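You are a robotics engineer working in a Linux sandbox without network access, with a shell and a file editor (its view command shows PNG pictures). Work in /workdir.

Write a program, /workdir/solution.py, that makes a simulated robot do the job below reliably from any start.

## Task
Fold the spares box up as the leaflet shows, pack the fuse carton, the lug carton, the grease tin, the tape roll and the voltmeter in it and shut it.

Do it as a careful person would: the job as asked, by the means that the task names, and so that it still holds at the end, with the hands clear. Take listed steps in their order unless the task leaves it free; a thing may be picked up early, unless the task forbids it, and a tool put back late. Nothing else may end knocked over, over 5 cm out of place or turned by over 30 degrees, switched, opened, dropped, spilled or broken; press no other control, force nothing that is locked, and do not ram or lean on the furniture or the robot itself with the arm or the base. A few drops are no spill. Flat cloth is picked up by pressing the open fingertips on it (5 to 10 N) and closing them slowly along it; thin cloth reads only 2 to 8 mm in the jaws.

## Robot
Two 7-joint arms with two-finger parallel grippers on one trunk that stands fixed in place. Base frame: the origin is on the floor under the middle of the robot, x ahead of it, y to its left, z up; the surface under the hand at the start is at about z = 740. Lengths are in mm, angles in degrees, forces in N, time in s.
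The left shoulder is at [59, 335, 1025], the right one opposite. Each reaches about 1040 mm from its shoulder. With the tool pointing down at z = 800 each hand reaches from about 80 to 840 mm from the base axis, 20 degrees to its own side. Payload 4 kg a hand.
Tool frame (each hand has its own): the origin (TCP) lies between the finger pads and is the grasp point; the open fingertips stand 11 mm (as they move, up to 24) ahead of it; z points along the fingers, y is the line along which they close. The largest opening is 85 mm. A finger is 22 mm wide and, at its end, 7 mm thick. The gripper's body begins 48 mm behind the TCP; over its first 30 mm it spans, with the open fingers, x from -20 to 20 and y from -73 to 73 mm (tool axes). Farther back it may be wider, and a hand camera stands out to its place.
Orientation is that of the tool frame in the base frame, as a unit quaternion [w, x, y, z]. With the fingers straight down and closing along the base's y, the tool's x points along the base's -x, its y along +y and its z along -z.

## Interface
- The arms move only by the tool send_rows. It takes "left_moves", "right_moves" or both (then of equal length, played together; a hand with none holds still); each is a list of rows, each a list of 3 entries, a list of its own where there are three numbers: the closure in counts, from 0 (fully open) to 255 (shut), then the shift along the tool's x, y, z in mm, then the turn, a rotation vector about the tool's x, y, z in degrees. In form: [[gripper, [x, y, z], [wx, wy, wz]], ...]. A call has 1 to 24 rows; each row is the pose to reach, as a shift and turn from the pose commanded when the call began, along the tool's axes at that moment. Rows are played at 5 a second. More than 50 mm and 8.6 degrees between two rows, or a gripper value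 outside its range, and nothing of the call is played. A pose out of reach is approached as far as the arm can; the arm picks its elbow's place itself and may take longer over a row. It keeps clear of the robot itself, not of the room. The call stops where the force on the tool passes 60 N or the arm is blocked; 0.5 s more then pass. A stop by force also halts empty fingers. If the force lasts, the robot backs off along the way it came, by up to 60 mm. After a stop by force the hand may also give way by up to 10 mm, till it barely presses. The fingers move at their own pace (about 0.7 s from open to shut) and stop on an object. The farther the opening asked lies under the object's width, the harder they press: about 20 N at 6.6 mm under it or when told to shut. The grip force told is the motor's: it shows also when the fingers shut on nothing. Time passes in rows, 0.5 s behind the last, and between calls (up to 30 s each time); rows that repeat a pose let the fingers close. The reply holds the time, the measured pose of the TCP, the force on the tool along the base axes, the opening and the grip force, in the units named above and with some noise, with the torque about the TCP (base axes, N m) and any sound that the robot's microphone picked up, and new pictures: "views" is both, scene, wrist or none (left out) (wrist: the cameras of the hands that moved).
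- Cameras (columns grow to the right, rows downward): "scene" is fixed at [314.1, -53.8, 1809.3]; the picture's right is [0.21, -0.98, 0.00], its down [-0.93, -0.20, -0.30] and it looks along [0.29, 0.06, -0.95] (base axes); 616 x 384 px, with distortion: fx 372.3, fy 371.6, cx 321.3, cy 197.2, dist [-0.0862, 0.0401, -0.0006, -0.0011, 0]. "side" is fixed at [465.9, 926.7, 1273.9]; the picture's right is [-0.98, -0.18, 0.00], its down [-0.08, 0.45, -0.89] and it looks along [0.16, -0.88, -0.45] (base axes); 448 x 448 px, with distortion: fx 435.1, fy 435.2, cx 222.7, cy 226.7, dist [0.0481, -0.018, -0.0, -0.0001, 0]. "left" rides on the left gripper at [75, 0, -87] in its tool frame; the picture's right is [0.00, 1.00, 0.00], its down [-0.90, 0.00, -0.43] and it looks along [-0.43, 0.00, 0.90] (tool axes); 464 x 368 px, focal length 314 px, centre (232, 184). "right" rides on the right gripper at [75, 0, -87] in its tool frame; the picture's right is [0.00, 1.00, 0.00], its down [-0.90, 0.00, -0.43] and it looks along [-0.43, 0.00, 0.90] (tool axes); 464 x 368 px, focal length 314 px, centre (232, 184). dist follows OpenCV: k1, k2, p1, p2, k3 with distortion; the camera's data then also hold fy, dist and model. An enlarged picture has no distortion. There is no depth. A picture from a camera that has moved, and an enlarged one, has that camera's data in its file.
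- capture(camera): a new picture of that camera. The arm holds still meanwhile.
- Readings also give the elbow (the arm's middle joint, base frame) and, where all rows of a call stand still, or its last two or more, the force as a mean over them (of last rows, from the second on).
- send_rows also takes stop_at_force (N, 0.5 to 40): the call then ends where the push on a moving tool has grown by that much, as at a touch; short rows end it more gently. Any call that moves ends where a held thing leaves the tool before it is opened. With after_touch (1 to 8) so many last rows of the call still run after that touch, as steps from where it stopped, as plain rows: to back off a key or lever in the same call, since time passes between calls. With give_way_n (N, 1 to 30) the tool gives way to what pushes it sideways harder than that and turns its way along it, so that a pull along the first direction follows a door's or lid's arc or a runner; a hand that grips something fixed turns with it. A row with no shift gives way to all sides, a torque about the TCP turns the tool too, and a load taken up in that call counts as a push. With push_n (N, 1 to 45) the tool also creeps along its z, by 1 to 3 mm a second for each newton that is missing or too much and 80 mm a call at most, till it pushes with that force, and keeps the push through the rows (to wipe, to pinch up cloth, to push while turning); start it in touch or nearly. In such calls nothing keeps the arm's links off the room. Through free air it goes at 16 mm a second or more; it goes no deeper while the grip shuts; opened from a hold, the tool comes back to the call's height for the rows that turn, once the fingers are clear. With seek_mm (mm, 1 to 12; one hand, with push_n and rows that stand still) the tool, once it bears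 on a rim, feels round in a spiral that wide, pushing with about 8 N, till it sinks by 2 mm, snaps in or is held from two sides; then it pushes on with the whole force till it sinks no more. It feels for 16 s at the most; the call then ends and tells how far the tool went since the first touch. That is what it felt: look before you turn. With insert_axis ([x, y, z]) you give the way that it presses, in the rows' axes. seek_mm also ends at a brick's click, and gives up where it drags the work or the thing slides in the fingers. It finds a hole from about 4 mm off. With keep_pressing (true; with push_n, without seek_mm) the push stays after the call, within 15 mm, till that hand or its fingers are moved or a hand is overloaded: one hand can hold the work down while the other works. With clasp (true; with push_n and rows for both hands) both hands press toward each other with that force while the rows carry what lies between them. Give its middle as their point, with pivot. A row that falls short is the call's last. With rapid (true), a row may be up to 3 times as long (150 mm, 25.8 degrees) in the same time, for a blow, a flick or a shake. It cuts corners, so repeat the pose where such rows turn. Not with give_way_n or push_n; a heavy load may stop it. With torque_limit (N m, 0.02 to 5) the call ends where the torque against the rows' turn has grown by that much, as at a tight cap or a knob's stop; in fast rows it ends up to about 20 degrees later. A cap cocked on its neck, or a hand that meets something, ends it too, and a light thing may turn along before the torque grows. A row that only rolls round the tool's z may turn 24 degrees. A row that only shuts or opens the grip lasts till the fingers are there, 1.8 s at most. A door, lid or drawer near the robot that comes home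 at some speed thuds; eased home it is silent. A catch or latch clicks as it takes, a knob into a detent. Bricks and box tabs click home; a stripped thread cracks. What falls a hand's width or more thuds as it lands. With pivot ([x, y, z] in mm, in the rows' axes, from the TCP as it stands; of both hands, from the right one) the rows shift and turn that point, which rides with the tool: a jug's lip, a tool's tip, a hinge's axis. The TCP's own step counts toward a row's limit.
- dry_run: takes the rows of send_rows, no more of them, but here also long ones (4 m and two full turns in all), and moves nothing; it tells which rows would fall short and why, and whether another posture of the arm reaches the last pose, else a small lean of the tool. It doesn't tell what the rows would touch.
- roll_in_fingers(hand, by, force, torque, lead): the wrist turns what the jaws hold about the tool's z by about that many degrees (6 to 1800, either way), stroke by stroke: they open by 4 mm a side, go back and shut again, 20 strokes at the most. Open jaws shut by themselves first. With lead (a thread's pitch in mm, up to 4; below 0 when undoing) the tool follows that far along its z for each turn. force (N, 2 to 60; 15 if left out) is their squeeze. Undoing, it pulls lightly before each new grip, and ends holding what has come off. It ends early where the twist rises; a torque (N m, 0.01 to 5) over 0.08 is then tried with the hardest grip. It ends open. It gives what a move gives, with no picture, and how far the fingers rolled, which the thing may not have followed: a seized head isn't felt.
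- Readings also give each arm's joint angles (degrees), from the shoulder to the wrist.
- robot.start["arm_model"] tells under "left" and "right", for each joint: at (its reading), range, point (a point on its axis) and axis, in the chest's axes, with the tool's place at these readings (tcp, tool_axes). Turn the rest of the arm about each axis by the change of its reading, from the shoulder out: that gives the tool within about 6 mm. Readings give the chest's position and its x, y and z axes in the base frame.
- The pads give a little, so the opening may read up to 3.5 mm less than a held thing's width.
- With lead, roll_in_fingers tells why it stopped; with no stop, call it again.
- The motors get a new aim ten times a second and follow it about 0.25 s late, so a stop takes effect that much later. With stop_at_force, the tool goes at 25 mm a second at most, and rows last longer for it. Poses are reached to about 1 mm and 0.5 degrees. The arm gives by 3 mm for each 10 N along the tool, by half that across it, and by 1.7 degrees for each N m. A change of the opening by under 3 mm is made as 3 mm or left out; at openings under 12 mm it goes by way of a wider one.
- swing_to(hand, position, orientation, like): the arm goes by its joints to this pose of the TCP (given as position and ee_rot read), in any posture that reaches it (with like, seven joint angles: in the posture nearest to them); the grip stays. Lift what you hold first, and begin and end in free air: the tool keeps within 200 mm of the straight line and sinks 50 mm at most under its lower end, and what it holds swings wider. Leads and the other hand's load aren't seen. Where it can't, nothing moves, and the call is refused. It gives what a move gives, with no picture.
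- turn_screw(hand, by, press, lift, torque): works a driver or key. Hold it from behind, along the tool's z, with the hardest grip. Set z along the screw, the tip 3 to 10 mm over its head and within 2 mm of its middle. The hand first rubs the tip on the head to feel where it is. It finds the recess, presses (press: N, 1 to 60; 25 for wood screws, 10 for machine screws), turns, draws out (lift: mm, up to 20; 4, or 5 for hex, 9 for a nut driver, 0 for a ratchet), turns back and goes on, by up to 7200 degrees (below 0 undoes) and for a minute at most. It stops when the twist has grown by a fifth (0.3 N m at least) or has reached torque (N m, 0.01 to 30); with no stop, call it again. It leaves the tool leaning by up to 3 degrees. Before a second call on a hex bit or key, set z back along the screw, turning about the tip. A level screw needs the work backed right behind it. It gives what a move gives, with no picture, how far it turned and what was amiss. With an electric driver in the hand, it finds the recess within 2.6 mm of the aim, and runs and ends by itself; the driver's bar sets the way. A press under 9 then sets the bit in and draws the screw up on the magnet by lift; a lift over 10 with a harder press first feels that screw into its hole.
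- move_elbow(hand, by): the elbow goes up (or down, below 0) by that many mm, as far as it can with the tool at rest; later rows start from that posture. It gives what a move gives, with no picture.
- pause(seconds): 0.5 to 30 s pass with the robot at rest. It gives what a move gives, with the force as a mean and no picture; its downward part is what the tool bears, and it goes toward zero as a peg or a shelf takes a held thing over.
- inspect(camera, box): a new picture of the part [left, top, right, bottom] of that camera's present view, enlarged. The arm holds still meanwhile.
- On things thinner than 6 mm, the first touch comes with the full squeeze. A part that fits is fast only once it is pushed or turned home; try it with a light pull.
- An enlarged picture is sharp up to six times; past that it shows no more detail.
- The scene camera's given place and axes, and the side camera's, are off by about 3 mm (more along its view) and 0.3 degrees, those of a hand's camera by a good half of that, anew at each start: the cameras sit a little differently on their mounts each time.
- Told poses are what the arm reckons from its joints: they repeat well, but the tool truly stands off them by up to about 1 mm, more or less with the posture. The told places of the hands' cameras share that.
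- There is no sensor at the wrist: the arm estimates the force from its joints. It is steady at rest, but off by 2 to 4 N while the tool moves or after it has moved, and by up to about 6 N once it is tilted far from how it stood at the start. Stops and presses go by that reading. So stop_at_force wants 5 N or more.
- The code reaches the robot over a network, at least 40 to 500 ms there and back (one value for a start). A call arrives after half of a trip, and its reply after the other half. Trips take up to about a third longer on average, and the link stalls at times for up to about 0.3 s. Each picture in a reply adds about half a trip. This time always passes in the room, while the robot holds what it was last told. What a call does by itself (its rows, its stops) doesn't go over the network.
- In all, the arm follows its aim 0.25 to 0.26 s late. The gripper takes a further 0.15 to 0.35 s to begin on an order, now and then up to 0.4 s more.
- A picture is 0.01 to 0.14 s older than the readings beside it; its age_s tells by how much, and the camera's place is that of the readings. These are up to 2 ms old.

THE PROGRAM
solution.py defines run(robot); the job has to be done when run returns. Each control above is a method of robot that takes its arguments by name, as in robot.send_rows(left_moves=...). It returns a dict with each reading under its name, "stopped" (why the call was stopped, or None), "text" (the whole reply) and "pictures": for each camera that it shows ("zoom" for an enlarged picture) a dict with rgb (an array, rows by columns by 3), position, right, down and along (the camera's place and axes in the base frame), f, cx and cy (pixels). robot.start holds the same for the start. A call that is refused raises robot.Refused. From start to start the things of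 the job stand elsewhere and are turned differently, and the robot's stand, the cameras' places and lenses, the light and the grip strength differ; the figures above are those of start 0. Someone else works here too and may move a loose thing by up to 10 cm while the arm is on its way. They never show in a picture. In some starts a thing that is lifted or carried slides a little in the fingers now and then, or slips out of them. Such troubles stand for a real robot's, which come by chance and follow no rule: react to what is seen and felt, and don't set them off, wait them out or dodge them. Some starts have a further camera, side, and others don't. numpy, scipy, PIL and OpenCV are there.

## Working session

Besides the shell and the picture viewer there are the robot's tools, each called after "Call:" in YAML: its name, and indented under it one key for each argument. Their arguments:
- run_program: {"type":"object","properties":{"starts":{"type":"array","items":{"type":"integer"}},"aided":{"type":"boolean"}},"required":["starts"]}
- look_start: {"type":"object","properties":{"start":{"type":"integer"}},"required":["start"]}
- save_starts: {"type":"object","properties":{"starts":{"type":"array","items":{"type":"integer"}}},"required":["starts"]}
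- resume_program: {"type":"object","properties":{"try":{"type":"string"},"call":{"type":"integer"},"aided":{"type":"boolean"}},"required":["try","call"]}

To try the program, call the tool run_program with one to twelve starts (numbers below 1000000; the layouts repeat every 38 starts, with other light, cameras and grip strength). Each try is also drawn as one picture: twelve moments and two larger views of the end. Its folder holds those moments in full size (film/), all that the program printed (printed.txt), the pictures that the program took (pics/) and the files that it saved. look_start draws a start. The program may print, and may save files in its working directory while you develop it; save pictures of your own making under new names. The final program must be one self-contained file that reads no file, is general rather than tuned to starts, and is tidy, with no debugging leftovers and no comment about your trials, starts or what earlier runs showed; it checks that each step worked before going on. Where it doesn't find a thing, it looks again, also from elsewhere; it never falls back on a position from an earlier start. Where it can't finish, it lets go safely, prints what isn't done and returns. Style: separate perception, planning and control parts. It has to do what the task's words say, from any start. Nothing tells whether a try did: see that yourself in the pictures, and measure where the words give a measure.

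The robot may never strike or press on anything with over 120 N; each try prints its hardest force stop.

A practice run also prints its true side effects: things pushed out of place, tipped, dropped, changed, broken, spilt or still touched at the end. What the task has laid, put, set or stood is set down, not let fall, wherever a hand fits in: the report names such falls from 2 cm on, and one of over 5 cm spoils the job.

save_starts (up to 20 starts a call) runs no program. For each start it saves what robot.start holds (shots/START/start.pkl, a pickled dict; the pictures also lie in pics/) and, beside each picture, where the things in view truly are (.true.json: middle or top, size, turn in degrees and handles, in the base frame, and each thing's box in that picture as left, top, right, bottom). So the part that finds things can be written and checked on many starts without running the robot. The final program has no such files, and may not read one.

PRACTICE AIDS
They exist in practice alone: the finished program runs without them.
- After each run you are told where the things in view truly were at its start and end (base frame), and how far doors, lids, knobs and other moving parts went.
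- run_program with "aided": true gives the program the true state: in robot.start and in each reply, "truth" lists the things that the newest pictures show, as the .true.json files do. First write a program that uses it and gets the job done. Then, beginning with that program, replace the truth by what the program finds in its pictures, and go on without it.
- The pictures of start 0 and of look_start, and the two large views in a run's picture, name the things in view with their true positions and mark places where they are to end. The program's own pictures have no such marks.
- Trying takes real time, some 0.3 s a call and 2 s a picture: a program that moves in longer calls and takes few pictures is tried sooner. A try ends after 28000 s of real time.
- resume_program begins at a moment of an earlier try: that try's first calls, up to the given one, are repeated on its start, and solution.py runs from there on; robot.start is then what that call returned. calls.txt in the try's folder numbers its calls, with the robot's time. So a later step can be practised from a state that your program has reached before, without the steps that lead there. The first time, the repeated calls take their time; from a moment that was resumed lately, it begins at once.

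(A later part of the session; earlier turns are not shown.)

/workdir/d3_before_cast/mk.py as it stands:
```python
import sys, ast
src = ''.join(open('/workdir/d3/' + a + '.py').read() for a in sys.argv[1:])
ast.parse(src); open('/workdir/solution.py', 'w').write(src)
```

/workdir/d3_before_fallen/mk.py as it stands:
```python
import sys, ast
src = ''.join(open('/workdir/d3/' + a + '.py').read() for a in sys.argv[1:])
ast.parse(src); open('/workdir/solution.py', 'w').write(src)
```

```bash
cd /workdir; python d3/mk.py geom model see poses plan ctrl fold job; wc solution.py; python -m py_compile solution.py && echo ok; cat d3/fold.py
```

```text
 1596  9950 76162 solution.py
ok

# ======================================================================== control: the folds


class Hands:
    """Both hands, moved in the frame of something that lies on the table."""

    def __init__(self, arms, frame):
        self.arms, self.frame = arms, frame

    def aim(self, s):
        return self.frame.inverse() * self.arms.aim[s]

    def go(self, ways, step=48):
        self.arms.move({s: [self.frame * pose for pose in way] for s, way in ways.items()}, step)

    def reach(self, ways, height=90):
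        """Like go, with a free way to over each hand's first pose before it."""
        self.go({s: self.free_way(s, way[0], height) + way for s, way in ways.items()})

    def free_way(self, s, pose, height):
        """A transit that lasts long enough for the fingers to take their new opening."""
        way = transit(s, self.aim(s), pose, height)
        if way[0].grip == pose.grip:
            return way
        lift, whole = (len(self.arms.rows(s, [self.frame * step for step in part])) for part in (way[:1], way))
        return way + way[-1:] * (GRIP_ROWS + lift - whole)


def holding(s, x, lean=45):
    """The way of a hand that holds the blank down on its middle line."""
    return pressing(vec(x, 0, CARD), hand(s, INWARD, lean))


def scooping(s, point, lean=35):
    """The part-open hand with its lower finger as a wedge under a side."""
    return jaw(point, hand(s, AWAY, lean), s * X, 40)


def tilt_by_edge(hands):
    """Raise the flat blank by its right edge; that starts the crease of the left side.

    One fingertip lifts the edge a little by friction. The hand then rolls, so that the other finger
    hangs lower, and turns that one against the edge, which can no longer slip off its end.
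    """
    def at(angle, turn=8, roll=0, reach=241):
        point = vec(reach * cos(angle) - SIDE + max(0, -42 * sin(turn)), 35, reach * sin(angle) - 0.5)
        R = rotation(UP * turn) @ hand(RIGHT, INWARD, 0, roll)
        return placed(point, R, [11, 21, tip_depth(36)], closure(36))
    hands.reach({LEFT: holding(LEFT, -SIDE), RIGHT: [at(0, reach=260).shifted(0, 0, z) for z in (20, 8)]})
    lift = [at(0, reach=reach) for reach in span(257, 241, 4)] + [at(angle) for angle in (0, 0.5, 1, 2, 3.5, 5)]
    change = [at(5, 8, roll) for roll in (4, 8, 12, 16)] + [at(5, turn, 16) for turn in (4, 0, -4, -8)]
    tilt = [at(angle, -8, min(16, 3 * angle)) for angle in (*span(7, 42, 2.5), *[42] * 5, *span(39, 0.5, 3.5))]
    hands.go({RIGHT: lift + change + tilt + [at(0.5, -8, 0, 267)]})


def tilt_by_side(hands, s):
    """Raise the blank by its started side; that starts the crease of the other."""
    far = Crease((-s * SIDE, 0, 4), s * X)
    hands.reach({-s: holding(-s, -s * SIDE), s: [scooping(s, vec(s * 160, 0, z)) for z in (20, 4)]})
    angles = [*span(3, 45, 4), *[45] * 6, *span(41, 3, 5)]
    hands.go({s: [scooping(s, vec(s * x, 0, 4)) for x in (146, 135)]
              + [scooping(s, far.at(angle, 230, -CARD / 2)) for angle in angles]
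              + [scooping(s, vec(s * x, 0, 4)) for x in (137, 160)]})


def fold_side(hands, s):
    """Fold a started side far over and hold it there, so that it springs back to upright."""
    side = Crease((s * SIDE, 0, CARD / 2), s * X)

    def at(angle):
        return scooping(s, side.at(angle, 35), np.interp(angle, [125, 160], [35, 22]))
    hands.reach({-s: holding(-s, 0), s: [scooping(s, vec(s * 160, 0, z)) for z in (20, 4)]})
    hands.go({s: [scooping(s, vec(s * x, 0, 4)) for x in (148, 137)] + [at(angle) for angle in span(15, 160, 10)]})
    hands.arms.wait(3.5)
    hands.go({s: [at(angle) for angle in span(148, 80, 14)] + [at(80).shifted(s * 20, 0, 5)]})


def fold_ear(hands, s, end):
    """Fold in the front (end = -1) or the back ear of a raised side."""
    ear, R = Crease((s * (SIDE + 1), end * 70.6, 14), end * Y, -s * X), hand(s, AWAY)
    radius = 42 - 2 * end
    ways = {s: [ear.push(-30, radius, R, 10)]}
    hold = holding(-s, -s * 5, 40)
    if np.linalg.norm(hands.aim(-s).p - hold[-1].p) > 3:
        ways[-s] = hold
    hands.reach(ways, 80)
    hands.go({s: [ear.push(angle, radius, R) for angle in span(-20, 158, 14)]})
    hands.arms.wait(3.5)
    hands.go({s: [ear.push(angle, radius, R) for angle in span(143, 80, 21)] + [ear.push(80, radius, R, 6)]})


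ROLLER, HOLDER = RIGHT, LEFT    # the hand that rolls the front wall and the one that holds the box meanwhile
ROLL_X = HOLDER * 62            # where the wall is rolled


def front_hand(toward):
    """The turn of the hand at the front wall; it leans clear of its own shoulder and of the other arm."""
    return hand(ROLLER, INWARD, 17.5 - toward, toward)


def holding_side(lift=0, grip=SHUT, height=10):
    """The pinch on a side, with the box rolled by that angle about the foot of the other side."""
    point = vec(HOLDER * (2 * SIDE * cos(lift) - SIDE), 32, height + 2 * SIDE * sin(lift))
    return placed(point, hand(HOLDER, AWAY, 0, -18), grip=grip)


def take_side(hands, front_way):
    """Pinch a side of the box, while the other hand makes its way to the front."""
    over = holding_side(grip=closure(50))
    hands.reach({ROLLER: front_way, HOLDER: [over.shifted(HOLDER * 3, 0, 35), over.shifted(HOLDER, 0, 0)]})
    hands.go({HOLDER: [holding_side()]})


def roll_front_wall(hands):
    """Raise the front wall and crease its top and inner part over the ears. The side stays pinched."""
    ready = touching(vec(ROLL_X, -194, CARD), UP, front_hand(35))
    take_side(hands, [ready])
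    lowering = [holding_side(lift) for lift in (12, 8, 4, 1)] + [holding_side(height=z) for z in (3, -4)]
    hands.go({HOLDER: [holding_side(lift) for lift in (2, 5, 9, 12, 12, 12)] + lowering,
              ROLLER: [ready.shifted(0, y, 0) for y in (0, 0, 0, 0, 6, 12, 17, 22, 27, 32, 32, 32)]})
    wall = Crease((ROLL_X, -END, CARD / 2), -Y)
    top = Crease((ROLL_X, -END, RIM - CARD / 2), -Y)
    inner = Crease((ROLL_X, -67.4, RIM - CARD / 2), -Y)
    hands.go({ROLLER: [wall.push(angle, 80, front_hand(35)) for angle in span(16, 90, 9)]
              + [top.push(90 + angle, 42, front_hand(35 - 35 * angle / 90)) for angle in span(0, 90, 12)]
              + [inner.push(180 + angle, 35, front_hand(0)) for angle in span(0, 54, 6)]})
    hands.arms.wait(2)
    off = [placed(vec(ROLL_X, y, z), front_hand(lean)) for y, z, lean in ((-50, 75, 5), (-80, 90, 12), (-110, 95, 20))]
    hands.go({ROLLER: [inner.push(angle, 35, front_hand(0)) for angle in (210, 180)] + off})


def squeeze_front_wall(hands):
    """Catch the rolled wall in the jaws, squeeze it together and ease off, so that the tabs find their slots."""
    def at(y, z, lean, opening=42):
        return jaw(vec(ROLL_X, y, z + abs(2.5 - lean / 7)), front_hand(lean), -Y, opening)

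    def together():
        return hands.arms.opening(ROLLER) < 3 * CARD + 2.5
    catch = [at(y, z, 25) for y, z in ((-140, 80), (-135, 60), (-125, 45), (-110, 42), (-95, 42), (-84, 42), (-76, 41))]
    sink = [at(-75.3, *step) for step in ((36, 22), (31, 18), (27, 14), (23, 10), (18, 6), (13, 3), (9, 0), (6, 0))]
    squeeze = [at(-75.5, z, 0, opening) for opening, z in ((36, 6), (30, 6), (24, 7), (18, 8), (12, 8), (2, 8))]
    hands.go({ROLLER: catch + sink})
    hands.go({ROLLER: [pose for pose in squeeze for _ in range(4)]})
    if not together():
        hands.go({ROLLER: squeeze[-1:] * 12})
    if not together():
        hands.go({ROLLER: [pose.gripping(closure(60)) for pose in reversed(catch + sink)]})
        raise Blocked('the front wall has jammed')
    hands.go({ROLLER: [squeeze[-1].gripping(closure(opening)) for opening in (13, 13, 13, 13, 13, 13, 45)]})


def press_tabs(hands):
    """Press on the wall's top, so that the tabs click home, and let the side go."""
    hands.reach({ROLLER: [touching(vec(0, -70, z), UP, front_hand(0)) for z in (56, 48, 42, 36, 31, 31, 31, 60)]}, 75)
    hands.go({HOLDER: [holding_side(grip=closure(40))]})


def make_front_wall(hands, rolled):
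    """One try at the front wall; one that is already rolled is only squeezed and pressed."""
    if rolled:
        take_side(hands, [placed(vec(ROLL_X, -120, 95), front_hand(20))])
        hands.go({HOLDER: [holding_side(height=z) for z in (3, -4)]})
    else:
        roll_front_wall(hands)
    squeeze_front_wall(hands)
    press_tabs(hands)


FRONT, BACK = LEFT, RIGHT       # the hands at the front wall and at the lid, while the lid is worked on


def fold_flap(hands):
    """Raise the back wall by the lid's flap, then pinch the flap and fold it in."""
    hold = placed(vec(FRONT * 30, -70.7, 12), hand(FRONT, INWARD))
    x = BACK * 40

    def pitched(angle):
        return hinged(vec(0, -END - CARD / 2, 0), X, angle)

    def hook(pitch, back, opening):
        edge = (pitched(pitch) * folded({'back wall': back})['back wall']).at([x, 295.7, 0])
        return jaw(edge - 24 * UP, hand(BACK, OUTWARD, 28), Y, opening)

    def pinch(back, lid, flap, grip=SHUT):
        frame = folded({'back wall': back, 'lid': lid, 'lid flap': flap})['lid flap']
        point = frame.at([x, FLAP_CREASE + 15, CARD / 2])
        return placed(point, rotation(X * (back + lid + flap - 90)) @ hand(BACK, OUTWARD, 28), grip=grip)
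    hands.reach({FRONT: [hold.shifted(0, 0, z).gripping(closure(40)) for z in (45, 0)],
                 BACK: [hook(40, 0, 80).shifted(0, 32, 12)]})
    hands.go({FRONT: [hold]})
    hands.go({FRONT: [pitched(angle) * hold for angle in span(0, 40, 8)]})
    path = [(40 * (1 - t), 75 * t) for t in span(0, 1, 0.1)] + [(0, 83), (0, 91), (0, 99)]
    openings = np.linspace(80, 30, len(path))
    hands.go({BACK: [hook(40, 0, 80).shifted(0, 8, 0)] + [hook(*step, w) for step, w in zip(path, openings)],
              FRONT: [pitched(pitch) * hold for pitch, _ in path[:1] + path]})
    hands.go({BACK: [pinch(88, 12, 0)] * 4})
    hands.go({BACK: [pinch(88 - 83 * t, 12 - 12 * t, 108 * t) for t in span(0, 1, 0.08)]})
    hands.arms.wait(2)
    hands.go({BACK: [pinch(5 + 15 * t, 0, 108 - 38 * t) for t in span(0.2, 1, 0.2)]})
    released = pinch(20, 0, 70, closure(70))
    hands.go({BACK: [released], FRONT: [hold.gripping(closure(40))]})
    hands.go({BACK: [released.shifted(BACK * 50, -20, 80)], FRONT: [hands.aim(FRONT).shifted(0, 0, 70)]})


def fold_wing(hands, s, back):
    """Lay a finger under a wing of the hovering lid, press the lid flat and fold the wing far over."""
    R = hand(s, INWARD, 35, 25)

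    def at(angle, gap=0):
        y = np.interp(angle, [45, 120], [185, 208])
        return Crease((s * WING_CREASE, y, CARD / 2), s * X).push(angle, 27, R, gap)

    def on_lid(angle):
        point = folded({'back wall': angle})['lid'].at([-s * 12, 200, CARD])
        return touching(point, UP, hand(-s, INWARD, 40, 15))
    under = grounded(at(33), 1.5)
    hands.reach({s: [under.shifted(s * 25, 0, 0), under], -s: [on_lid(back + 15)]}, 110)
    hands.go({-s: [on_lid(angle) for angle in span(back + 5, 1, 7)] + [on_lid(0).shifted(0, 0, z) for z in (-6, -13)]})
    hands.go({s: [at(angle) for angle in span(45, 175, 13)]})
    hands.arms.wait(3.5)
    back_off = [at(angle) for angle in span(160, 80, 20)] + [at(80, 15), at(80, 15).shifted(s * 10, 0, 20)]
    let_up = [on_lid(angle) for angle in (-2, 1, 5, 10, 16, 25)]
    hands.go({s: back_off, -s: [hands.aim(-s)] * (len(back_off) - 1) + let_up})


def lid_frame(back, lid):
    return folded({'back wall': back, 'lid': lid})['lid']


def lower_lid(hands, back, lid):
    """With the front wall held down, push the back wall up and the lid over, till its wings are in the box."""
    R = hand(BACK, INWARD, 50)
    flank = np.vstack([TIP_CORNERS] + [TIP_CORNERS[[0, 3, 4, 7]] - depth * UP for depth in range(1, 32)])

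    def push(back, lid):
        frame = lid_frame(back, lid)
        point = frame.at([BACK * 76, LID_CREASE + np.interp(back + lid, [15, 90], [105, 90]), 0])
        pose, normal = placed(point, R), frame.R[:, 2]
        points = pose.at(flank)
        return pose.shifted(-normal * ((points[np.abs(points[:, 0]) < 98.5] - point) @ normal).max())
    under = grounded(push(back, lid), 2)
    hold = [placed(vec(BACK * 10, -END, RIM + z), hand(FRONT, AWAY, 0, 38), TIP - 5 * X) for z in (12, 2, -8, -16)]
    hands.reach({BACK: [under.shifted(BACK * 50, 0, 0), under], FRONT: hold}, 110)
    for way in [push(angle, lid) for angle in span(back, 90, 8)], [push(90, angle) for angle in span(lid + 6, 58, 6)]:
        if hands.arms.force(FRONT)[2] < 10:
            raise Blocked('the front wall is not held')
        hands.go({BACK: way})
    hands.go({FRONT: [hold[1], hold[1].shifted(0, -30, 30), hold[1].shifted(0, -65, 65)]})


def fork(lid, along, gap=0, lean=38, opening=39):
    """The open hand astride the flap's crease: one fingertip on the lid, the other in front of the flap."""
    point = lid_frame(90, lid).at([0, FLAP_CREASE + along, -gap])
    return jaw(point, hand(FRONT, INWARD, 0, lean - 90 + lid), Y, opening)


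def tuck_flap(hands):
    """Take the lid over, back the box from behind, turn the flap in behind the front wall and press the lid shut."""
    stop = touching(vec(0, END + CARD / 2, 22), Y, hand(BACK, AWAY, 25))
    hands.reach({FRONT: [fork(56, -13, 25, 48), fork(58, -13, 10, 46), fork(62, -13, 0, 42), fork(66, -13)]}, 130)
    here = hands.aim(BACK)
    hands.go({BACK: [here.shifted(0, 8, 15), here.shifted(0, 70, 20)]})
    hands.reach({BACK: [stop.shifted(0, 14, 45), stop.shifted(0, 10, 0), stop]}, 100)
    hands.go({FRONT: [fork(66, along) for along in span(-18, -42, 5)]
              + [fork(lid, -42) for lid in (69, 72, 75, 78, 80)]})
    turn_out = [(33, 39), (28, 39), (24, 39), (20, 43), (15, 50), (10, 62), (10, 75)]   # clear of the rim, then open
    hands.go({FRONT: [fork(80, -42, 0, lean, opening) for lean, opening in turn_out]
              + [fork(lid, -42, 0, 90 - lid, 75) for lid in (83, 86, 89, 91, 93)]})
    hands.arms.wait(2.5)
    hands.go({FRONT: [hands.aim(FRONT).shifted(0, y, z) for y, z in ((0, 10), (0, 50), (-30, 120), (-30, 190))],
              BACK: [stop, stop.shifted(0, 12, 0), stop.shifted(BACK * 150, 15, 10), stop.shifted(BACK * 160, 0, 200)]})
```

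Call:
run_program:
  starts: [136,137,138,141,142,147,114,119,125,132,144,150]
  aided: false

```text
start 136: the program ran to its end; ended at 524 s after 242 calls; force stops 0; side effects: none; picture: runs/063_start136/film.png
truly, at the start (base frame, mm): spares box middle [427.0, -103.0, 741.0], turned -88.0 degrees; fuse carton middle [301.0, 156.0, 749.0], turned 49.0 degrees; spares box inside top [429.0, -103.0, 743.0], turned -88.0 degrees; lug carton middle [526.0, 138.0, 750.0], turned 157.0 degrees; grease tin middle [423.0, 106.0, 749.0], turned 167.0 degrees; tape roll middle [319.0, -334.0, 749.0], turned 117.0 degrees; voltmeter middle [438.0, -432.0, 750.0], turned 118.0 degrees; spares box right back ear middle [528.0, -222.0, 741.0], turned to 0.0 degrees (shut 90.0, open 0.0); spares box right side middle [432.0, -227.0, 741.0], turned to 0.0 degrees (shut 90.0, open 0.0); spares box left side middle [422.0, 21.0, 741.0], turned to 0.0 degrees (shut 90.0, open 0.0); spares box right lid wing middle [623.0, -209.0, 741.0], turned to 0.0 degrees (shut 90.0, open 0.0); spares box left back ear middle [518.0, 25.0, 741.0], turned to 0.0 degrees (shut 90.0, open 0.0); spares box right front ear middle [333.0, -231.0, 741.0], turned to -0.0 degrees (shut 90.0, open 0.0); spares box left front ear middle [323.0, 17.0, 741.0], turned to -0.0 degrees (shut 90.0, open 0.0); spares box left lid wing middle [613.0, 19.0, 741.0], turned to 0.0 degrees (shut 90.0, open 0.0); spares box back wall middle [524.0, -99.0, 741.0], turned to -0.0 degrees (shut 90.0, open 0.0)
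truly, at the end (base frame, mm): spares box middle [495.0, -175.0, 741.0], turned -89.0 degrees; fuse carton middle [464.0, -222.0, 752.0], turned 92.0 degrees; spares box inside top [497.0, -175.0, 743.0], turned -89.0 degrees; lug carton middle [461.0, -135.0, 753.0], turned -89.0 degrees; grease tin middle [520.0, -115.0, 752.0], turned 130.0 degrees; tape roll middle [523.0, -170.0, 752.0], turned -169.0 degrees; voltmeter middle [520.0, -235.0, 753.0], turned 2.0 degrees; spares box right back ear middle [567.0, -250.0, 764.0], turned to 89.5 degrees (shut 90.0, open 0.0); spares box left back ear middle [564.0, -97.0, 764.0], turned to 89.5 degrees (shut 90.0, open 0.0); spares box right lid wing middle [500.0, -273.0, 767.0], turned to 87.6 degrees (shut 90.0, open 0.0); spares box left lid wing middle [496.0, -77.0, 767.0], turned to 87.6 degrees (shut 90.0, open 0.0); spares box right side middle [497.0, -277.0, 764.0], turned to 89.3 degrees (shut 90.0, open 0.0); spares box left side middle [492.0, -74.0, 764.0], turned to 89.8 degrees (shut 90.0, open 0.0); spares box lid middle [500.0, -175.0, 784.0], turned to 92.7 degrees (shut 90.0, open 0.0); spares box back wall middle [569.0, -173.0, 764.0], turned to 89.2 degrees (shut 90.0, open 0.0); spares box left front ear middle [422.0, -104.0, 764.0], turned to 89.6 degrees (shut 90.0, open 0.0)
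truly, parts that move: spares box right back ear turns from 90 (shut) to 0 (open) degrees: 0 at the start, -31.6 to 150.7 on the way, 89.5 at the end; spares box right side turns from 90 (shut) to 0 (open) degrees: 0 at the start, -0.2 to 147.7 on the way, 89.3 at the end; spares box left side turns from 90 (shut) to 0 (open) degrees: 0 at the start, -0.1 to 146.6 on the way, 89.8 at the end; spares box right lid wing turns from 90 (shut) to 0 (open) degrees: 0 at the start, 0 to 147.2 on the way, 87.6 at the end; spares box left back ear turns from 90 (shut) to 0 (open) degrees: 0 at the start, -27.9 to 151.3 on the way, 89.5 at the end; spares box right front ear turns from 90 (shut) to 0 (open) degrees: -0 at the start, -31.6 to 150.8 on the way, 89.6 at the end; spares box left front ear turns from 90 (shut) to 0 (open) degrees: -0 at the start, -27.9 to 152.8 on the way, 89.6 at the end; spares box left lid wing turns from 90 (shut) to 0 (open) degrees: 0 at the start, 0 to 148.1 on the way, 87.6 at the end
The box is folded, packed and shut.

start 137: the program ran to its end; ended at 574 s after 312 calls; force stops 0; side effects: none; picture: runs/063_start137/film.png
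truly, at the start (base frame, mm): spares box middle [633.0, -25.0, 741.0], turned 105.0 degrees; fuse carton middle [573.0, 242.0, 749.0], turned 114.0 degrees; spares box inside top [632.0, -26.0, 743.0], turned 105.0 degrees; lug carton middle [399.0, 223.0, 750.0], turned 36.0 degrees; grease tin middle [694.0, 214.0, 749.0], turned -19.0 degrees; tape roll middle [384.0, -280.0, 749.0], turned 174.0 degrees; voltmeter middle [515.0, -303.0, 750.0], turned -104.0 degrees; spares box left lid wing middle [479.0, -185.0, 741.0], turned to 0.0 degrees (shut 90.0, open 0.0); spares box left back ear middle [573.0, -170.0, 741.0], turned to 0.0 degrees (shut 90.0, open 0.0); spares box lid middle [452.0, -74.0, 741.0], turned to 0.0 degrees (shut 90.0, open 0.0); spares box back wall middle [540.0, -50.0, 741.0], turned to -0.0 degrees (shut 90.0, open 0.0); spares box left side middle [666.0, -145.0, 741.0], turned to 0.0 degrees (shut 90.0, open 0.0); spares box lid flap middle [367.0, -97.0, 741.0], turned to 0.0 degrees (shut 90.0, open 0.0); spares box right back ear middle [508.0, 69.0, 741.0], turned to 0.0 degrees (shut 90.0, open 0.0); spares box right side middle [601.0, 95.0, 741.0], turned to 0.0 degrees (shut 90.0, open 0.0); spares box right lid wing middle [419.0, 35.0, 741.0], turned to 0.0 degrees (shut 90.0, open 0.0)
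truly, at the end (base frame, mm): spares box middle [489.0, -102.0, 741.0], turned -88.0 degrees; fuse carton middle [459.0, -148.0, 752.0], turned 92.0 degrees; spares box inside top [491.0, -102.0, 743.0], turned -88.0 degrees; lug carton middle [456.0, -59.0, 753.0], turned 92.0 degrees; grease tin middle [515.0, -44.0, 752.0], turned -102.0 degrees; tape roll middle [518.0, -95.0, 752.0], turned -147.0 degrees; voltmeter middle [519.0, -161.0, 753.0], turned -178.0 degrees; spares box right back ear middle [562.0, -176.0, 764.0], turned to 89.4 degrees (shut 90.0, open 0.0); spares box left back ear middle [558.0, -24.0, 764.0], turned to 89.4 degrees (shut 90.0, open 0.0); spares box right lid wing middle [496.0, -200.0, 767.0], turned to 87.6 degrees (shut 90.0, open 0.0); spares box left lid wing middle [491.0, -6.0, 767.0], turned to 91.8 degrees (shut 90.0, open 0.0); spares box right side middle [492.0, -204.0, 764.0], turned to 89.5 degrees (shut 90.0, open 0.0); spares box left side middle [486.0, -1.0, 764.0], turned to 89.6 degrees (shut 90.0, open 0.0); spares box lid middle [496.0, -102.0, 784.0], turned to 94.2 degrees (shut 90.0, open 0.0); spares box back wall middle [564.0, -100.0, 764.0], turned to 88.1 degrees (shut 90.0, open 0.0); spares box right front ear middle [420.0, -177.0, 764.0], turned to 89.6 degrees (shut 90.0, open 0.0)
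truly, parts that move: spares box left lid wing turns from 90 (shut) to 0 (open) degrees: 0 at the start, 0 to 160.3 on the way, 91.8 at the end; spares box left back ear turns from 90 (shut) to 0 (open) degrees: 0 at the start, -27.9 to 151.8 on the way, 89.4 at the end; spares box lid turns from 90 (shut) to 0 (open) degrees: 0 at the start, -0.4 to 94.2 on the way, 94.2 at the end; spares box back wall turns from 90 (shut) to 0 (open) degrees: -0 at the start, -0.3 to 90.5 on the way, 88.1 at the end; spares box left side turns from 90 (shut) to 0 (open) degrees: 0 at the start, -0.2 to 146.8 on the way, 89.6 at the end; spares box lid flap turns from 90 (shut) to 0 (open) degrees: 0 at the start, -0.1 to 110.7 on the way, 85.6 at the end; spares box right back ear turns from 90 (shut) to 0 (open) degrees: 0 at the start, -28.4 to 149.1 on the way, 89.4 at the end; spares box right side turns from 90 (shut) to 0 (open) degrees: 0 at the start, -0.1 to 146.9 on the way, 89.5 at the end
The box is folded, packed and shut.

start 138: the program ran to its end; ended at 579 s after 269 calls; force stops 0; side effects: none; picture: runs/063_start138/film.png
truly, at the start (base frame, mm): spares box middle [555.0, 8.0, 741.0], turned -149.0 degrees; fuse carton middle [402.0, 184.0, 749.0], turned 99.0 degrees; spares box inside top [556.0, 7.0, 743.0], turned -149.0 degrees; lug carton middle [498.0, 362.0, 750.0], turned -50.0 degrees; grease tin middle [404.0, 418.0, 749.0], turned 85.0 degrees; tape roll middle [318.0, -110.0, 749.0], turned 179.0 degrees; voltmeter middle [494.0, -316.0, 750.0], turned -5.0 degrees; leaflet middle [719.0, 364.0, 873.0], turned -85.0 degrees; spares box right side middle [449.0, -55.0, 741.0], turned to 0.0 degrees (shut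 90.0, open 0.0); spares box right front ear middle [398.0, 31.0, 741.0], turned to -0.0 degrees (shut 90.0, open 0.0); spares box left front ear middle [612.0, 157.0, 741.0], turned to -0.0 degrees (shut 90.0, open 0.0); spares box right back ear middle [498.0, -138.0, 741.0], turned to 0.0 degrees (shut 90.0, open 0.0); spares box inner wall middle [480.0, 136.0, 741.0], turned to 0.0 degrees (shut 90.0, open 0.0); spares box wall top middle [493.0, 114.0, 741.0], turned to -0.0 degrees (shut 90.0, open 0.0); spares box front wall middle [506.0, 92.0, 741.0], turned to -0.0 degrees (shut 90.0, open 0.0); spares box back wall middle [605.0, -75.0, 741.0], turned to -0.0 degrees (shut 90.0, open 0.0)
truly, at the end (base frame, mm): spares box middle [490.0, -98.0, 741.0], turned -90.0 degrees; fuse carton middle [458.0, -144.0, 752.0], turned 91.0 degrees; spares box inside top [492.0, -98.0, 743.0], turned -90.0 degrees; lug carton middle [458.0, -57.0, 753.0], turned -90.0 degrees; grease tin middle [518.0, -39.0, 752.0], turned 120.0 degrees; tape roll middle [516.0, -90.0, 752.0], turned -148.0 degrees; voltmeter middle [516.0, -158.0, 753.0], turned 1.0 degrees; spares box right back ear middle [562.0, -173.0, 764.0], turned to 89.4 degrees (shut 90.0, open 0.0); spares box left back ear middle [561.0, -21.0, 764.0], turned to 89.4 degrees (shut 90.0, open 0.0); spares box left lid wing middle [494.0, -1.0, 766.0], turned to 92.2 degrees (shut 90.0, open 0.0); spares box right lid wing middle [496.0, -195.0, 766.0], turned to 89.3 degrees (shut 90.0, open 0.0); spares box left side middle [490.0, 4.0, 764.0], turned to 89.6 degrees (shut 90.0, open 0.0); spares box right side middle [491.0, -199.0, 764.0], turned to 89.6 degrees (shut 90.0, open 0.0); spares box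 lid middle [497.0, -98.0, 784.0], turned to 94.9 degrees (shut 90.0, open 0.0); spares box back wall middle [565.0, -97.0, 764.0], turned to 87.5 degrees (shut 90.0, open 0.0); spares box left front ear middle [419.0, -25.0, 764.0], turned to 89.6 degrees (shut 90.0, open 0.0)
truly, parts that move: spares box right side turns from 90 (shut) to 0 (open) degrees: 0 at the start, -0.1 to 147.1 on the way, 89.6 at the end; spares box right front ear turns from 90 (shut) to 0 (open) degrees: -0 at the start, -29.4 to 154.5 on the way, 89.6 at the end; spares box left front ear turns from 90 (shut) to 0 (open) degrees: -0 at the start, -32.7 to 152.1 on the way, 89.6 at the end; spares box right back ear turns from 90 (shut) to 0 (open) degrees: 0 at the start, -29.4 to 153.3 on the way, 89.4 at the end; spares box inner wall turns from 90 (shut) to 0 (open) degrees: 0 at the start, 0 to 109.7 on the way, 91.4 at the end; spares box wall top turns from 90 (shut) to 0 (open) degrees: -0 at the start, -0 to 90 on the way, 87.6 at the end; spares box front wall turns from 90 (shut) to 0 (open) degrees: -0 at the start, -0 to 90.8 on the way, 89.3 at the end; spares box back wall turns from 90 (shut) to 0 (open) degrees: -0 at the start, -0.2 to 90.5 on the way, 87.5 at the end
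The box is folded, packed and shut.

start 141: the program ran to its end; ended at 454 s after 255 calls; force stops 0; side effects: none; picture: runs/063_start141/film.png
truly, at the start (base frame, mm): spares box middle [585.0, 76.0, 741.0], turned -98.0 degrees; fuse carton middle [403.0, 274.0, 749.0], turned -1.0 degrees; spares box inside top [587.0, 76.0, 743.0], turned -98.0 degrees; lug carton middle [497.0, 352.0, 750.0], turned -2.0 degrees; grease tin middle [652.0, 406.0, 749.0], turned 65.0 degrees; tape roll middle [557.0, -205.0, 749.0], turned -48.0 degrees; voltmeter middle [431.0, -194.0, 750.0], turned -47.0 degrees; spares box left front ear middle [503.0, 212.0, 741.0], turned to -0.0 degrees (shut 90.0, open 0.0); spares box right side middle [569.0, -47.0, 741.0], turned to 0.0 degrees (shut 90.0, open 0.0); spares box right front ear middle [470.0, -33.0, 741.0], turned to -0.0 degrees (shut 90.0, open 0.0); spares box right back ear middle [664.0, -59.0, 741.0], turned to 0.0 degrees (shut 90.0, open 0.0); spares box left side middle [601.0, 200.0, 741.0], turned to 0.0 degrees (shut 90.0, open 0.0); spares box inner wall middle [438.0, 96.0, 741.0], turned to 0.0 degrees (shut 90.0, open 0.0); spares box wall top middle [464.0, 93.0, 741.0], turned to -0.0 degrees (shut 90.0, open 0.0); spares box front wall middle [489.0, 89.0, 741.0], turned to -0.0 degrees (shut 90.0, open 0.0); spares box right lid wing middle [760.0, -62.0, 741.0], turned to 0.0 degrees (shut 90.0, open 0.0)
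truly, at the end (base frame, mm): spares box middle [495.0, -54.0, 741.0], turned -89.0 degrees; fuse carton middle [464.0, -101.0, 752.0], turned 91.0 degrees; spares box inside top [497.0, -54.0, 743.0], turned -89.0 degrees; lug carton middle [465.0, -13.0, 753.0], turned 92.0 degrees; grease tin middle [522.0, 7.0, 752.0], turned 87.0 degrees; tape roll middle [524.0, -50.0, 752.0], turned -15.0 degrees; voltmeter middle [521.0, -114.0, 753.0], turned -179.0 degrees; spares box left back ear middle [564.0, 24.0, 764.0], turned to 89.4 degrees (shut 90.0, open 0.0); spares box right back ear middle [568.0, -128.0, 764.0], turned to 89.4 degrees (shut 90.0, open 0.0); spares box left lid wing middle [497.0, 44.0, 767.0], turned to 87.6 degrees (shut 90.0, open 0.0); spares box right lid wing middle [502.0, -152.0, 767.0], turned to 87.6 degrees (shut 90.0, open 0.0); spares box left side middle [493.0, 47.0, 764.0], turned to 89.8 degrees (shut 90.0, open 0.0); spares box right side middle [498.0, -156.0, 764.0], turned to 89.5 degrees (shut 90.0, open 0.0); spares box lid middle [502.0, -54.0, 784.0], turned to 93.9 degrees (shut 90.0, open 0.0); spares box back wall middle [570.0, -52.0, 764.0], turned to 88.3 degrees (shut 90.0, open 0.0); spares box left front ear middle [423.0, 17.0, 764.0], turned to 89.6 degrees (shut 90.0, open 0.0)
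truly, parts that move: spares box left front ear turns from 90 (shut) to 0 (open) degrees: -0 at the start, -28.1 to 150.4 on the way, 89.6 at the end; spares box right side turns from 90 (shut) to 0 (open) degrees: 0 at the start, -0.1 to 146.7 on the way, 89.5 at the end; spares box right front ear turns from 90 (shut) to 0 (open) degrees: -0 at the start, -27.9 to 152.7 on the way, 89.6 at the end; spares box right back ear turns from 90 (shut) to 0 (open) degrees: 0 at the start, -27.9 to 153.3 on the way, 89.4 at the end; spares box left side turns from 90 (shut) to 0 (open) degrees: 0 at the start, -0.1 to 146.8 on the way, 89.8 at the end; spares box inner wall turns from 90 (shut) to 0 (open) degrees: 0 at the start, 0 to 109.8 on the way, 94.7 at the end; spares box wall top turns from 90 (shut) to 0 (open) degrees: -0 at the start, -0 to 92.3 on the way, 84.4 at the end; spares box front wall turns from 90 (shut) to 0 (open) degrees: -0 at the start, -0 to 90.8 on the way, 89.4 at the end
The box is folded, packed and shut.

start 142: the program ran to its end; ended at 423 s after 233 calls; force stops 0; side effects: none; picture: runs/063_start142/film.png
truly, at the start (base frame, mm): spares box middle [397.0, 47.0, 741.0], turned -106.0 degrees; fuse carton middle [539.0, 352.0, 749.0], turned -115.0 degrees; spares box inside top [398.0, 47.0, 743.0], turned -106.0 degrees; lug carton middle [335.0, 272.0, 750.0], turned 166.0 degrees; grease tin middle [560.0, 216.0, 749.0], turned -39.0 degrees; tape roll middle [322.0, -250.0, 749.0], turned 38.0 degrees; voltmeter middle [454.0, -262.0, 750.0], turned -122.0 degrees; leaflet middle [745.0, 332.0, 873.0], turned -82.0 degrees; spares box left back ear middle [522.0, 141.0, 741.0], turned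 to 0.0 degrees (shut 90.0, open 0.0); spares box right lid wing middle [550.0, -114.0, 741.0], turned to 0.0 degrees (shut 90.0, open 0.0); spares box right back ear middle [456.0, -98.0, 741.0], turned to 0.0 degrees (shut 90.0, open 0.0); spares box left side middle [430.0, 167.0, 741.0], turned to 0.0 degrees (shut 90.0, open 0.0); spares box left lid wing middle [611.0, 106.0, 741.0], turned to 0.0 degrees (shut 90.0, open 0.0); spares box right side middle [363.0, -72.0, 741.0], turned to 0.0 degrees (shut 90.0, open 0.0); spares box lid middle [578.0, -3.0, 741.0], turned to 0.0 degrees (shut 90.0, open 0.0); spares box back wall middle [490.0, 21.0, 741.0], turned to -0.0 degrees (shut 90.0, open 0.0)
truly, at the end (base frame, mm): spares box middle [479.0, -74.0, 741.0], turned -89.0 degrees; fuse carton middle [449.0, -119.0, 752.0], turned -89.0 degrees; spares box inside top [480.0, -74.0, 743.0], turned -89.0 degrees; lug carton middle [448.0, -31.0, 753.0], turned 91.0 degrees; grease tin middle [505.0, -16.0, 752.0], turned -31.0 degrees; tape roll middle [506.0, -67.0, 752.0], turned 69.0 degrees; voltmeter middle [505.0, -134.0, 753.0], turned -179.0 degrees; spares box left back ear middle [549.0, 3.0, 764.0], turned to 89.6 degrees (shut 90.0, open 0.0); spares box right back ear middle [551.0, -149.0, 764.0], turned to 89.6 degrees (shut 90.0, open 0.0); spares box left lid wing middle [480.0, 23.0, 767.0], turned to 90.5 degrees (shut 90.0, open 0.0); spares box right lid wing middle [483.0, -172.0, 767.0], turned to 87.6 degrees (shut 90.0, open 0.0); spares box left side middle [477.0, 28.0, 764.0], turned to 89.9 degrees (shut 90.0, open 0.0); spares box right side middle [480.0, -176.0, 764.0], turned to 89.4 degrees (shut 90.0, open 0.0); spares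 box lid middle [484.0, -74.0, 784.0], turned to 92.4 degrees (shut 90.0, open 0.0); spares box back wall middle [553.0, -73.0, 764.0], turned to 89.9 degrees (shut 90.0, open 0.0); spares box left front ear middle [407.0, -2.0, 764.0], turned to 89.6 degrees (shut 90.0, open 0.0)
truly, parts that move: spares box left back ear turns from 90 (shut) to 0 (open) degrees: 0 at the start, -31.6 to 148.4 on the way, 89.6 at the end; spares box right lid wing turns from 90 (shut) to 0 (open) degrees: 0 at the start, 0 to 151.1 on the way, 87.6 at the end; spares box right back ear turns from 90 (shut) to 0 (open) degrees: 0 at the start, -30 to 151.4 on the way, 89.6 at the end; spares box left side turns from 90 (shut) to 0 (open) degrees: 0 at the start, -0.1 to 147.7 on the way, 89.9 at the end; spares box left lid wing turns from 90 (shut) to 0 (open) degrees: 0 at the start, 0 to 157.9 on the way, 90.5 at the end; spares box right side turns from 90 (shut) to 0 (open) degrees: 0 at the start, -0.1 to 147.3 on the way, 89.4 at the end; spares box lid turns from 90 (shut) to 0 (open) degrees: 0 at the start, -0.6 to 92.4 on the way, 92.4 at the end; spares box back wall turns from 90 (shut) to 0 (open) degrees: -0 at the start, -0.1 to 90.5 on the way, 89.9 at the end
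The box is folded, packed and shut.

start 147: the program ran to its end; ended at 606 s after 271 calls; force stops 0; side effects: none; picture: runs/063_start147/film.png
truly, at the start (base frame, mm): spares box middle [518.0, -137.0, 741.0], turned 172.0 degrees; fuse carton middle [378.0, 139.0, 749.0], turned 11.0 degrees; spares box inside top [518.0, -138.0, 743.0], turned 172.0 degrees; lug carton middle [496.0, 261.0, 750.0], turned -10.0 degrees; grease tin middle [560.0, 105.0, 749.0], turned -57.0 degrees; tape roll middle [308.0, -359.0, 749.0], turned -166.0 degrees; voltmeter middle [301.0, -267.0, 750.0], turned -139.0 degrees; spares box back wall middle [504.0, -233.0, 741.0], turned to -0.0 degrees (shut 90.0, open 0.0); spares box lid middle [492.0, -323.0, 741.0], turned to 0.0 degrees (shut 90.0, open 0.0); spares box right lid wing middle [378.0, -310.0, 741.0], turned to 0.0 degrees (shut 90.0, open 0.0); spares box right back ear middle [382.0, -215.0, 741.0], turned to 0.0 degrees (shut 90.0, open 0.0); spares box lid flap middle [479.0, -409.0, 741.0], turned to 0.0 degrees (shut 90.0, open 0.0); spares box left lid wing middle [604.0, -342.0, 741.0], turned to 0.0 degrees (shut 90.0, open 0.0); spares box left back ear middle [627.0, -249.0, 741.0], turned to 0.0 degrees (shut 90.0, open 0.0); spares box right side middle [395.0, -119.0, 741.0], turned to 0.0 degrees (shut 90.0, open 0.0); spares box right front ear middle [409.0, -21.0, 741.0], turned to -0.0 degrees (shut 90.0, open 0.0)
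truly, at the end (base frame, mm): spares box middle [486.0, -162.0, 741.0], turned -88.0 degrees; fuse carton middle [457.0, -208.0, 752.0], turned -87.0 degrees; spares box inside top [488.0, -162.0, 743.0], turned -88.0 degrees; lug carton middle [452.0, -120.0, 753.0], turned 92.0 degrees; grease tin middle [513.0, -101.0, 752.0], turned -20.0 degrees; tape roll middle [515.0, -153.0, 752.0], turned -122.0 degrees; voltmeter middle [514.0, -221.0, 753.0], turned -178.0 degrees; spares box right back ear middle [560.0, -235.0, 764.0], turned to 89.5 degrees (shut 90.0, open 0.0); spares box left back ear middle [554.0, -83.0, 764.0], turned to 89.5 degrees (shut 90.0, open 0.0); spares box left lid wing middle [486.0, -64.0, 767.0], turned to 89.0 degrees (shut 90.0, open 0.0); spares box right lid wing middle [493.0, -259.0, 767.0], turned to 87.6 degrees (shut 90.0, open 0.0); spares box left side middle [483.0, -60.0, 764.0], turned to 89.5 degrees (shut 90.0, open 0.0); spares box right side middle [490.0, -263.0, 764.0], turned to 89.4 degrees (shut 90.0, open 0.0); spares box lid middle [492.0, -161.0, 784.0], turned to 92.7 degrees (shut 90.0, open 0.0); spares box back wall middle [561.0, -159.0, 764.0], turned to 89.7 degrees (shut 90.0, open 0.0); spares box left front ear middle [413.0, -91.0, 764.0], turned to 89.6 degrees (shut 90.0, open 0.0)
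truly, parts that move: spares box back wall turns from 90 (shut) to 0 (open) degrees: -0 at the start, -0.2 to 90.5 on the way, 89.7 at the end; spares box lid turns from 90 (shut) to 0 (open) degrees: 0 at the start, -0.5 to 92.7 on the way, 92.7 at the end; spares box right lid wing turns from 90 (shut) to 0 (open) degrees: 0 at the start, 0 to 150.5 on the way, 87.6 at the end; spares box right back ear turns from 90 (shut) to 0 (open) degrees: 0 at the start, -32 to 151.6 on the way, 89.5 at the end; spares box lid flap turns from 90 (shut) to 0 (open) degrees: 0 at the start, -0.2 to 110.2 on the way, 87.4 at the end; spares box left lid wing turns from 90 (shut) to 0 (open) degrees: 0 at the start, 0 to 154.2 on the way, 89 at the end; spares box left back ear turns from 90 (shut) to 0 (open) degrees: 0 at the start, -27.9 to 152.5 on the way, 89.5 at the end; spares box right side turns from 90 (shut) to 0 (open) degrees: 0 at the start, -0.1 to 147.7 on the way, 89.4 at the end
The box is folded, packed and shut.

start 114: the program ran to its end; ended at 448 s after 237 calls; force stops 0; side effects: none; picture: runs/063_start114/film.png
truly, at the start (base frame, mm): spares box middle [515.0, -73.0, 741.0], turned -80.0 degrees; fuse carton middle [511.0, 184.0, 749.0], turned 29.0 degrees; spares box inside top [517.0, -72.0, 743.0], turned -80.0 degrees; lug carton middle [663.0, 295.0, 750.0], turned 3.0 degrees; grease tin middle [597.0, 187.0, 749.0], turned 16.0 degrees; tape roll middle [417.0, -280.0, 749.0], turned 30.0 degrees; voltmeter middle [690.0, -243.0, 750.0], turned 143.0 degrees; spares box left side middle [494.0, 50.0, 741.0], turned to 0.0 degrees (shut 90.0, open 0.0); spares box left back ear middle [589.0, 66.0,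 741.0], turned to 0.0 degrees (shut 90.0, open 0.0); spares box right side middle [536.0, -195.0, 741.0], turned to 0.0 degrees (shut 90.0, open 0.0); spares box right front ear middle [438.0, -212.0, 741.0], turned to -0.0 degrees (shut 90.0, open 0.0); spares box right back ear middle [631.0, -178.0, 741.0], turned to 0.0 degrees (shut 90.0, open 0.0); spares box left front ear middle [396.0, 33.0, 741.0], turned to -0.0 degrees (shut 90.0, open 0.0); spares box front wall middle [420.0, -89.0, 741.0], turned to -0.0 degrees (shut 90.0, open 0.0); spares box left lid wing middle [684.0, 72.0, 741.0], turned to 0.0 degrees (shut 90.0, open 0.0); spares box wall top middle [394.0, -94.0, 741.0], turned to -0.0 degrees (shut 90.0, open 0.0)
truly, at the end (base frame, mm): spares box middle [494.0, -88.0, 741.0], turned -88.0 degrees; fuse carton middle [463.0, -134.0, 752.0], turned 92.0 degrees; spares box inside top [496.0, -88.0, 743.0], turned -88.0 degrees; lug carton middle [462.0, -46.0, 753.0], turned 92.0 degrees; grease tin middle [520.0, -27.0, 752.0], turned 53.0 degrees; tape roll middle [523.0, -82.0, 752.0], turned 63.0 degrees; voltmeter middle [522.0, -147.0, 753.0], turned -178.0 degrees; spares box right back ear middle [567.0, -162.0, 764.0], turned to 89.5 degrees (shut 90.0, open 0.0); spares box left back ear middle [562.0, -9.0, 764.0], turned to 89.5 degrees (shut 90.0, open 0.0); spares box right lid wing middle [500.0, -185.0, 767.0], turned to 87.6 degrees (shut 90.0, open 0.0); spares box left lid wing middle [494.0, 10.0, 767.0], turned to 87.6 degrees (shut 90.0, open 0.0); spares box right side middle [497.0, -189.0, 764.0], turned to 89.4 degrees (shut 90.0, open 0.0); spares box left side middle [491.0, 14.0, 764.0], turned to 89.4 degrees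 (shut 90.0, open 0.0); spares box lid middle [499.0, -87.0, 784.0], turned to 92.9 degrees (shut 90.0, open 0.0); spares box back wall middle [568.0, -85.0, 764.0], turned to 89.4 degrees (shut 90.0, open 0.0); spares box right front ear middle [425.0, -163.0, 764.0], turned to 89.6 degrees (shut 90.0, open 0.0)
truly, parts that move: spares box left side turns from 90 (shut) to 0 (open) degrees: 0 at the start, -0.1 to 146.9 on the way, 89.4 at the end; spares box left back ear turns from 90 (shut) to 0 (open) degrees: 0 at the start, -28.6 to 151.5 on the way, 89.5 at the end; spares box right side turns from 90 (shut) to 0 (open) degrees: 0 at the start, -0.1 to 147.8 on the way, 89.4 at the end; spares box right front ear turns from 90 (shut) to 0 (open) degrees: -0 at the start, -32.3 to 150.8 on the way, 89.6 at the end; spares box right back ear turns from 90 (shut) to 0 (open) degrees: 0 at the start, -32.2 to 151.5 on the way, 89.5 at the end; spares box left front ear turns from 90 (shut) to 0 (open) degrees: -0 at the start, -28.7 to 150.6 on the way, 89.6 at the end; spares box front wall turns from 90 (shut) to 0 (open) degrees: -0 at the start, -0 to 90.8 on the way, 89.4 at the end; spares box left lid wing turns from 90 (shut) to 0 (open) degrees: 0 at the start, 0 to 153.2 on the way, 87.6 at the end
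The box is folded, packed and shut.

start 119: the program ran to its end; ended at 565 s after 271 calls; force stops 0; side effects: none; picture: runs/063_start119/film.png
truly, at the start (base frame, mm): spares box middle [586.0, -1.0, 741.0], turned -116.0 degrees; fuse carton middle [407.0, 136.0, 749.0], turned -114.0 degrees; spares box inside top [587.0, -2.0, 743.0], turned -116.0 degrees; lug carton middle [477.0, 348.0, 750.0], turned 48.0 degrees; grease tin middle [608.0, 231.0, 749.0], turned 19.0 degrees; tape roll middle [422.0, -166.0, 749.0], turned 12.0 degrees; voltmeter middle [716.0, -307.0, 750.0], turned 142.0 degrees; spares box right side middle [532.0, -113.0, 741.0], turned to 0.0 degrees (shut 90.0, open 0.0); spares box right back ear middle [619.0, -155.0, 741.0], turned to 0.0 degrees (shut 90.0, open 0.0); spares box left front ear middle [550.0, 154.0, 741.0], turned to -0.0 degrees (shut 90.0, open 0.0); spares box right front ear middle [442.0, -70.0, 741.0], turned to -0.0 degrees (shut 90.0, open 0.0); spares box right lid wing middle [708.0, -187.0, 741.0], turned to 0.0 degrees (shut 90.0, open 0.0); spares box left side middle [639.0, 111.0, 741.0], turned to 0.0 degrees (shut 90.0, open 0.0); spares box back wall middle [673.0, -43.0, 741.0], turned to -0.0 degrees (shut 90.0, open 0.0); spares box front wall middle [498.0, 41.0, 741.0], turned to -0.0 degrees (shut 90.0, open 0.0); leaflet middle [838.0, 381.0, 873.0], turned -93.0 degrees
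truly, at the end (base frame, mm): spares box middle [497.0, -55.0, 741.0], turned -90.0 degrees; fuse carton middle [466.0, -99.0, 752.0], turned -90.0 degrees; spares box inside top [498.0, -55.0, 743.0], turned -90.0 degrees; lug carton middle [466.0, -12.0, 753.0], turned 90.0 degrees; grease tin middle [525.0, 6.0, 752.0], turned 57.0 degrees; tape roll middle [525.0, -49.0, 752.0], turned 44.0 degrees; voltmeter middle [520.0, -115.0, 753.0], turned 180.0 degrees; spares box right back ear middle [568.0, -131.0, 764.0], turned to 89.4 degrees (shut 90.0, open 0.0); spares box left back ear middle [567.0, 21.0, 764.0], turned to 89.4 degrees (shut 90.0, open 0.0); spares box right lid wing middle [501.0, -152.0, 767.0], turned to 92.2 degrees (shut 90.0, open 0.0); spares box left lid wing middle [501.0, 42.0, 767.0], turned to 90.5 degrees (shut 90.0, open 0.0); spares box right side middle [497.0, -157.0, 764.0], turned to 89.5 degrees (shut 90.0, open 0.0); spares box left side middle [496.0, 46.0, 764.0], turned to 89.9 degrees (shut 90.0, open 0.0); spares box lid middle [503.0, -55.0, 784.0], turned to 94.3 degrees (shut 90.0, open 0.0); spares box back wall middle [571.0, -55.0, 764.0], turned to 88.0 degrees (shut 90.0, open 0.0); spares box right front ear middle [426.0, -128.0, 764.0], turned to 89.6 degrees (shut 90.0, open 0.0)
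truly, parts that move: spares box right side turns from 90 (shut) to 0 (open) degrees: 0 at the start, -0.1 to 147.4 on the way, 89.5 at the end; spares box right back ear turns from 90 (shut) to 0 (open) degrees: 0 at the start, -30.5 to 152 on the way, 89.4 at the end; spares box left front ear turns from 90 (shut) to 0 (open) degrees: -0 at the start, -27.9 to 153.2 on the way, 89.6 at the end; spares box right front ear turns from 90 (shut) to 0 (open) degrees: -0 at the start, -30.5 to 150.7 on the way, 89.6 at the end; spares box right lid wing turns from 90 (shut) to 0 (open) degrees: 0 at the start, 0 to 160.4 on the way, 92.2 at the end; spares box left side turns from 90 (shut) to 0 (open) degrees: 0 at the start, -0.1 to 146.7 on the way, 89.9 at the end; spares box back wall turns from 90 (shut) to 0 (open) degrees: -0 at the start, -0.2 to 90.5 on the way, 88 at the end; spares box front wall turns from 90 (shut) to 0 (open) degrees: -0 at the start, -0 to 90.8 on the way, 89.4 at the end
The box is folded, packed and shut.

start 125: the program ran to its end; ended at 461 s after 266 calls; force stops 0; side effects: none; picture: runs/063_start125/film.png
truly, at the start (base frame, mm): spares box middle [575.0, -79.0, 741.0], turned -92.0 degrees; fuse carton middle [631.0, 125.0, 749.0], turned 71.0 degrees; spares box inside top [576.0, -79.0, 743.0], turned -92.0 degrees; lug carton middle [403.0, 113.0, 750.0], turned 70.0 degrees; grease tin middle [508.0, 175.0, 749.0], turned -127.0 degrees; tape roll middle [494.0, -295.0, 749.0], turned 74.0 degrees; voltmeter middle [587.0, -308.0, 750.0], turned -18.0 degrees; spares box right side middle [571.0, -203.0, 741.0], turned to 0.0 degrees (shut 90.0, open 0.0); spares box right front ear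 middle [471.0, -200.0, 741.0], turned to -0.0 degrees (shut 90.0, open 0.0); spares box right back ear middle [667.0, -206.0, 741.0], turned to 0.0 degrees (shut 90.0, open 0.0); spares box right lid wing middle [762.0, -199.0, 741.0], turned to 0.0 degrees (shut 90.0, open 0.0); spares box front wall middle [478.0, -76.0, 741.0], turned to -0.0 degrees (shut 90.0, open 0.0); spares box left front ear middle [479.0, 48.0, 741.0], turned to -0.0 degrees (shut 90.0, open 0.0); spares box back wall middle [671.0, -82.0, 741.0], turned to -0.0 degrees (shut 90.0, open 0.0); spares box left side middle [579.0, 45.0, 741.0], turned to 0.0 degrees (shut 90.0, open 0.0); spares box wall top middle [452.0, -75.0, 741.0], turned to -0.0 degrees (shut 90.0, open 0.0)
truly, at the end (base frame, mm): spares box middle [493.0, -98.0, 741.0], turned -88.0 degrees; fuse carton middle [460.0, -145.0, 752.0], turned 92.0 degrees; spares box inside top [494.0, -98.0, 743.0], turned -88.0 degrees; lug carton middle [459.0, -57.0, 753.0], turned 91.0 degrees; grease tin middle [518.0, -38.0, 752.0], turned -80.0 degrees; tape roll middle [519.0, -90.0, 752.0], turned 73.0 degrees; voltmeter middle [520.0, -158.0, 753.0], turned 2.0 degrees; spares box right back ear middle [566.0, -172.0, 764.0], turned to 89.4 degrees (shut 90.0, open 0.0); spares box left back ear middle [561.0, -20.0, 764.0], turned to 89.4 degrees (shut 90.0, open 0.0); spares box left lid wing middle [493.0, -1.0, 767.0], turned to 90.6 degrees (shut 90.0, open 0.0); spares box right lid wing middle [500.0, -196.0, 767.0], turned to 87.6 degrees (shut 90.0, open 0.0); spares box left side middle [489.0, 3.0, 764.0], turned to 89.5 degrees (shut 90.0, open 0.0); spares box right side middle [496.0, -200.0, 764.0], turned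 to 89.4 degrees (shut 90.0, open 0.0); spares box lid middle [499.0, -98.0, 784.0], turned to 93.7 degrees (shut 90.0, open 0.0); spares box back wall middle [567.0, -96.0, 764.0], turned to 88.5 degrees (shut 90.0, open 0.0); spares box left front ear middle [419.0, -27.0, 764.0], turned to 89.6 degrees (shut 90.0, open 0.0)
truly, parts that move: spares box right side turns from 90 (shut) to 0 (open) degrees: 0 at the start, -0.1 to 146.7 on the way, 89.4 at the end; spares box right front ear turns from 90 (shut) to 0 (open) degrees: -0 at the start, -27.9 to 152.6 on the way, 89.6 at the end; spares box right back ear turns from 90 (shut) to 0 (open) degrees: 0 at the start, -27.9 to 153.4 on the way, 89.4 at the end; spares box right lid wing turns from 90 (shut) to 0 (open) degrees: 0 at the start, 0 to 148.8 on the way, 87.6 at the end; spares box front wall turns from 90 (shut) to 0 (open) degrees: -0 at the start, -0 to 90.8 on the way, 89.4 at the end; spares box left front ear turns from 90 (shut) to 0 (open) degrees: -0 at the start, -27.9 to 152.5 on the way, 89.6 at the end; spares box back wall turns from 90 (shut) to 0 (open) degrees: -0 at the start, -0.2 to 90.5 on the way, 88.5 at the end; spares box left side turns from 90 (shut) to 0 (open) degrees: 0 at the start, 0 to 146.7 on the way, 89.5 at the end
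The box is folded, packed and shut.

start 132: the program ran to its end; ended at 437 s after 236 calls; force stops 0; side effects: none; picture: runs/063_start132/film.png
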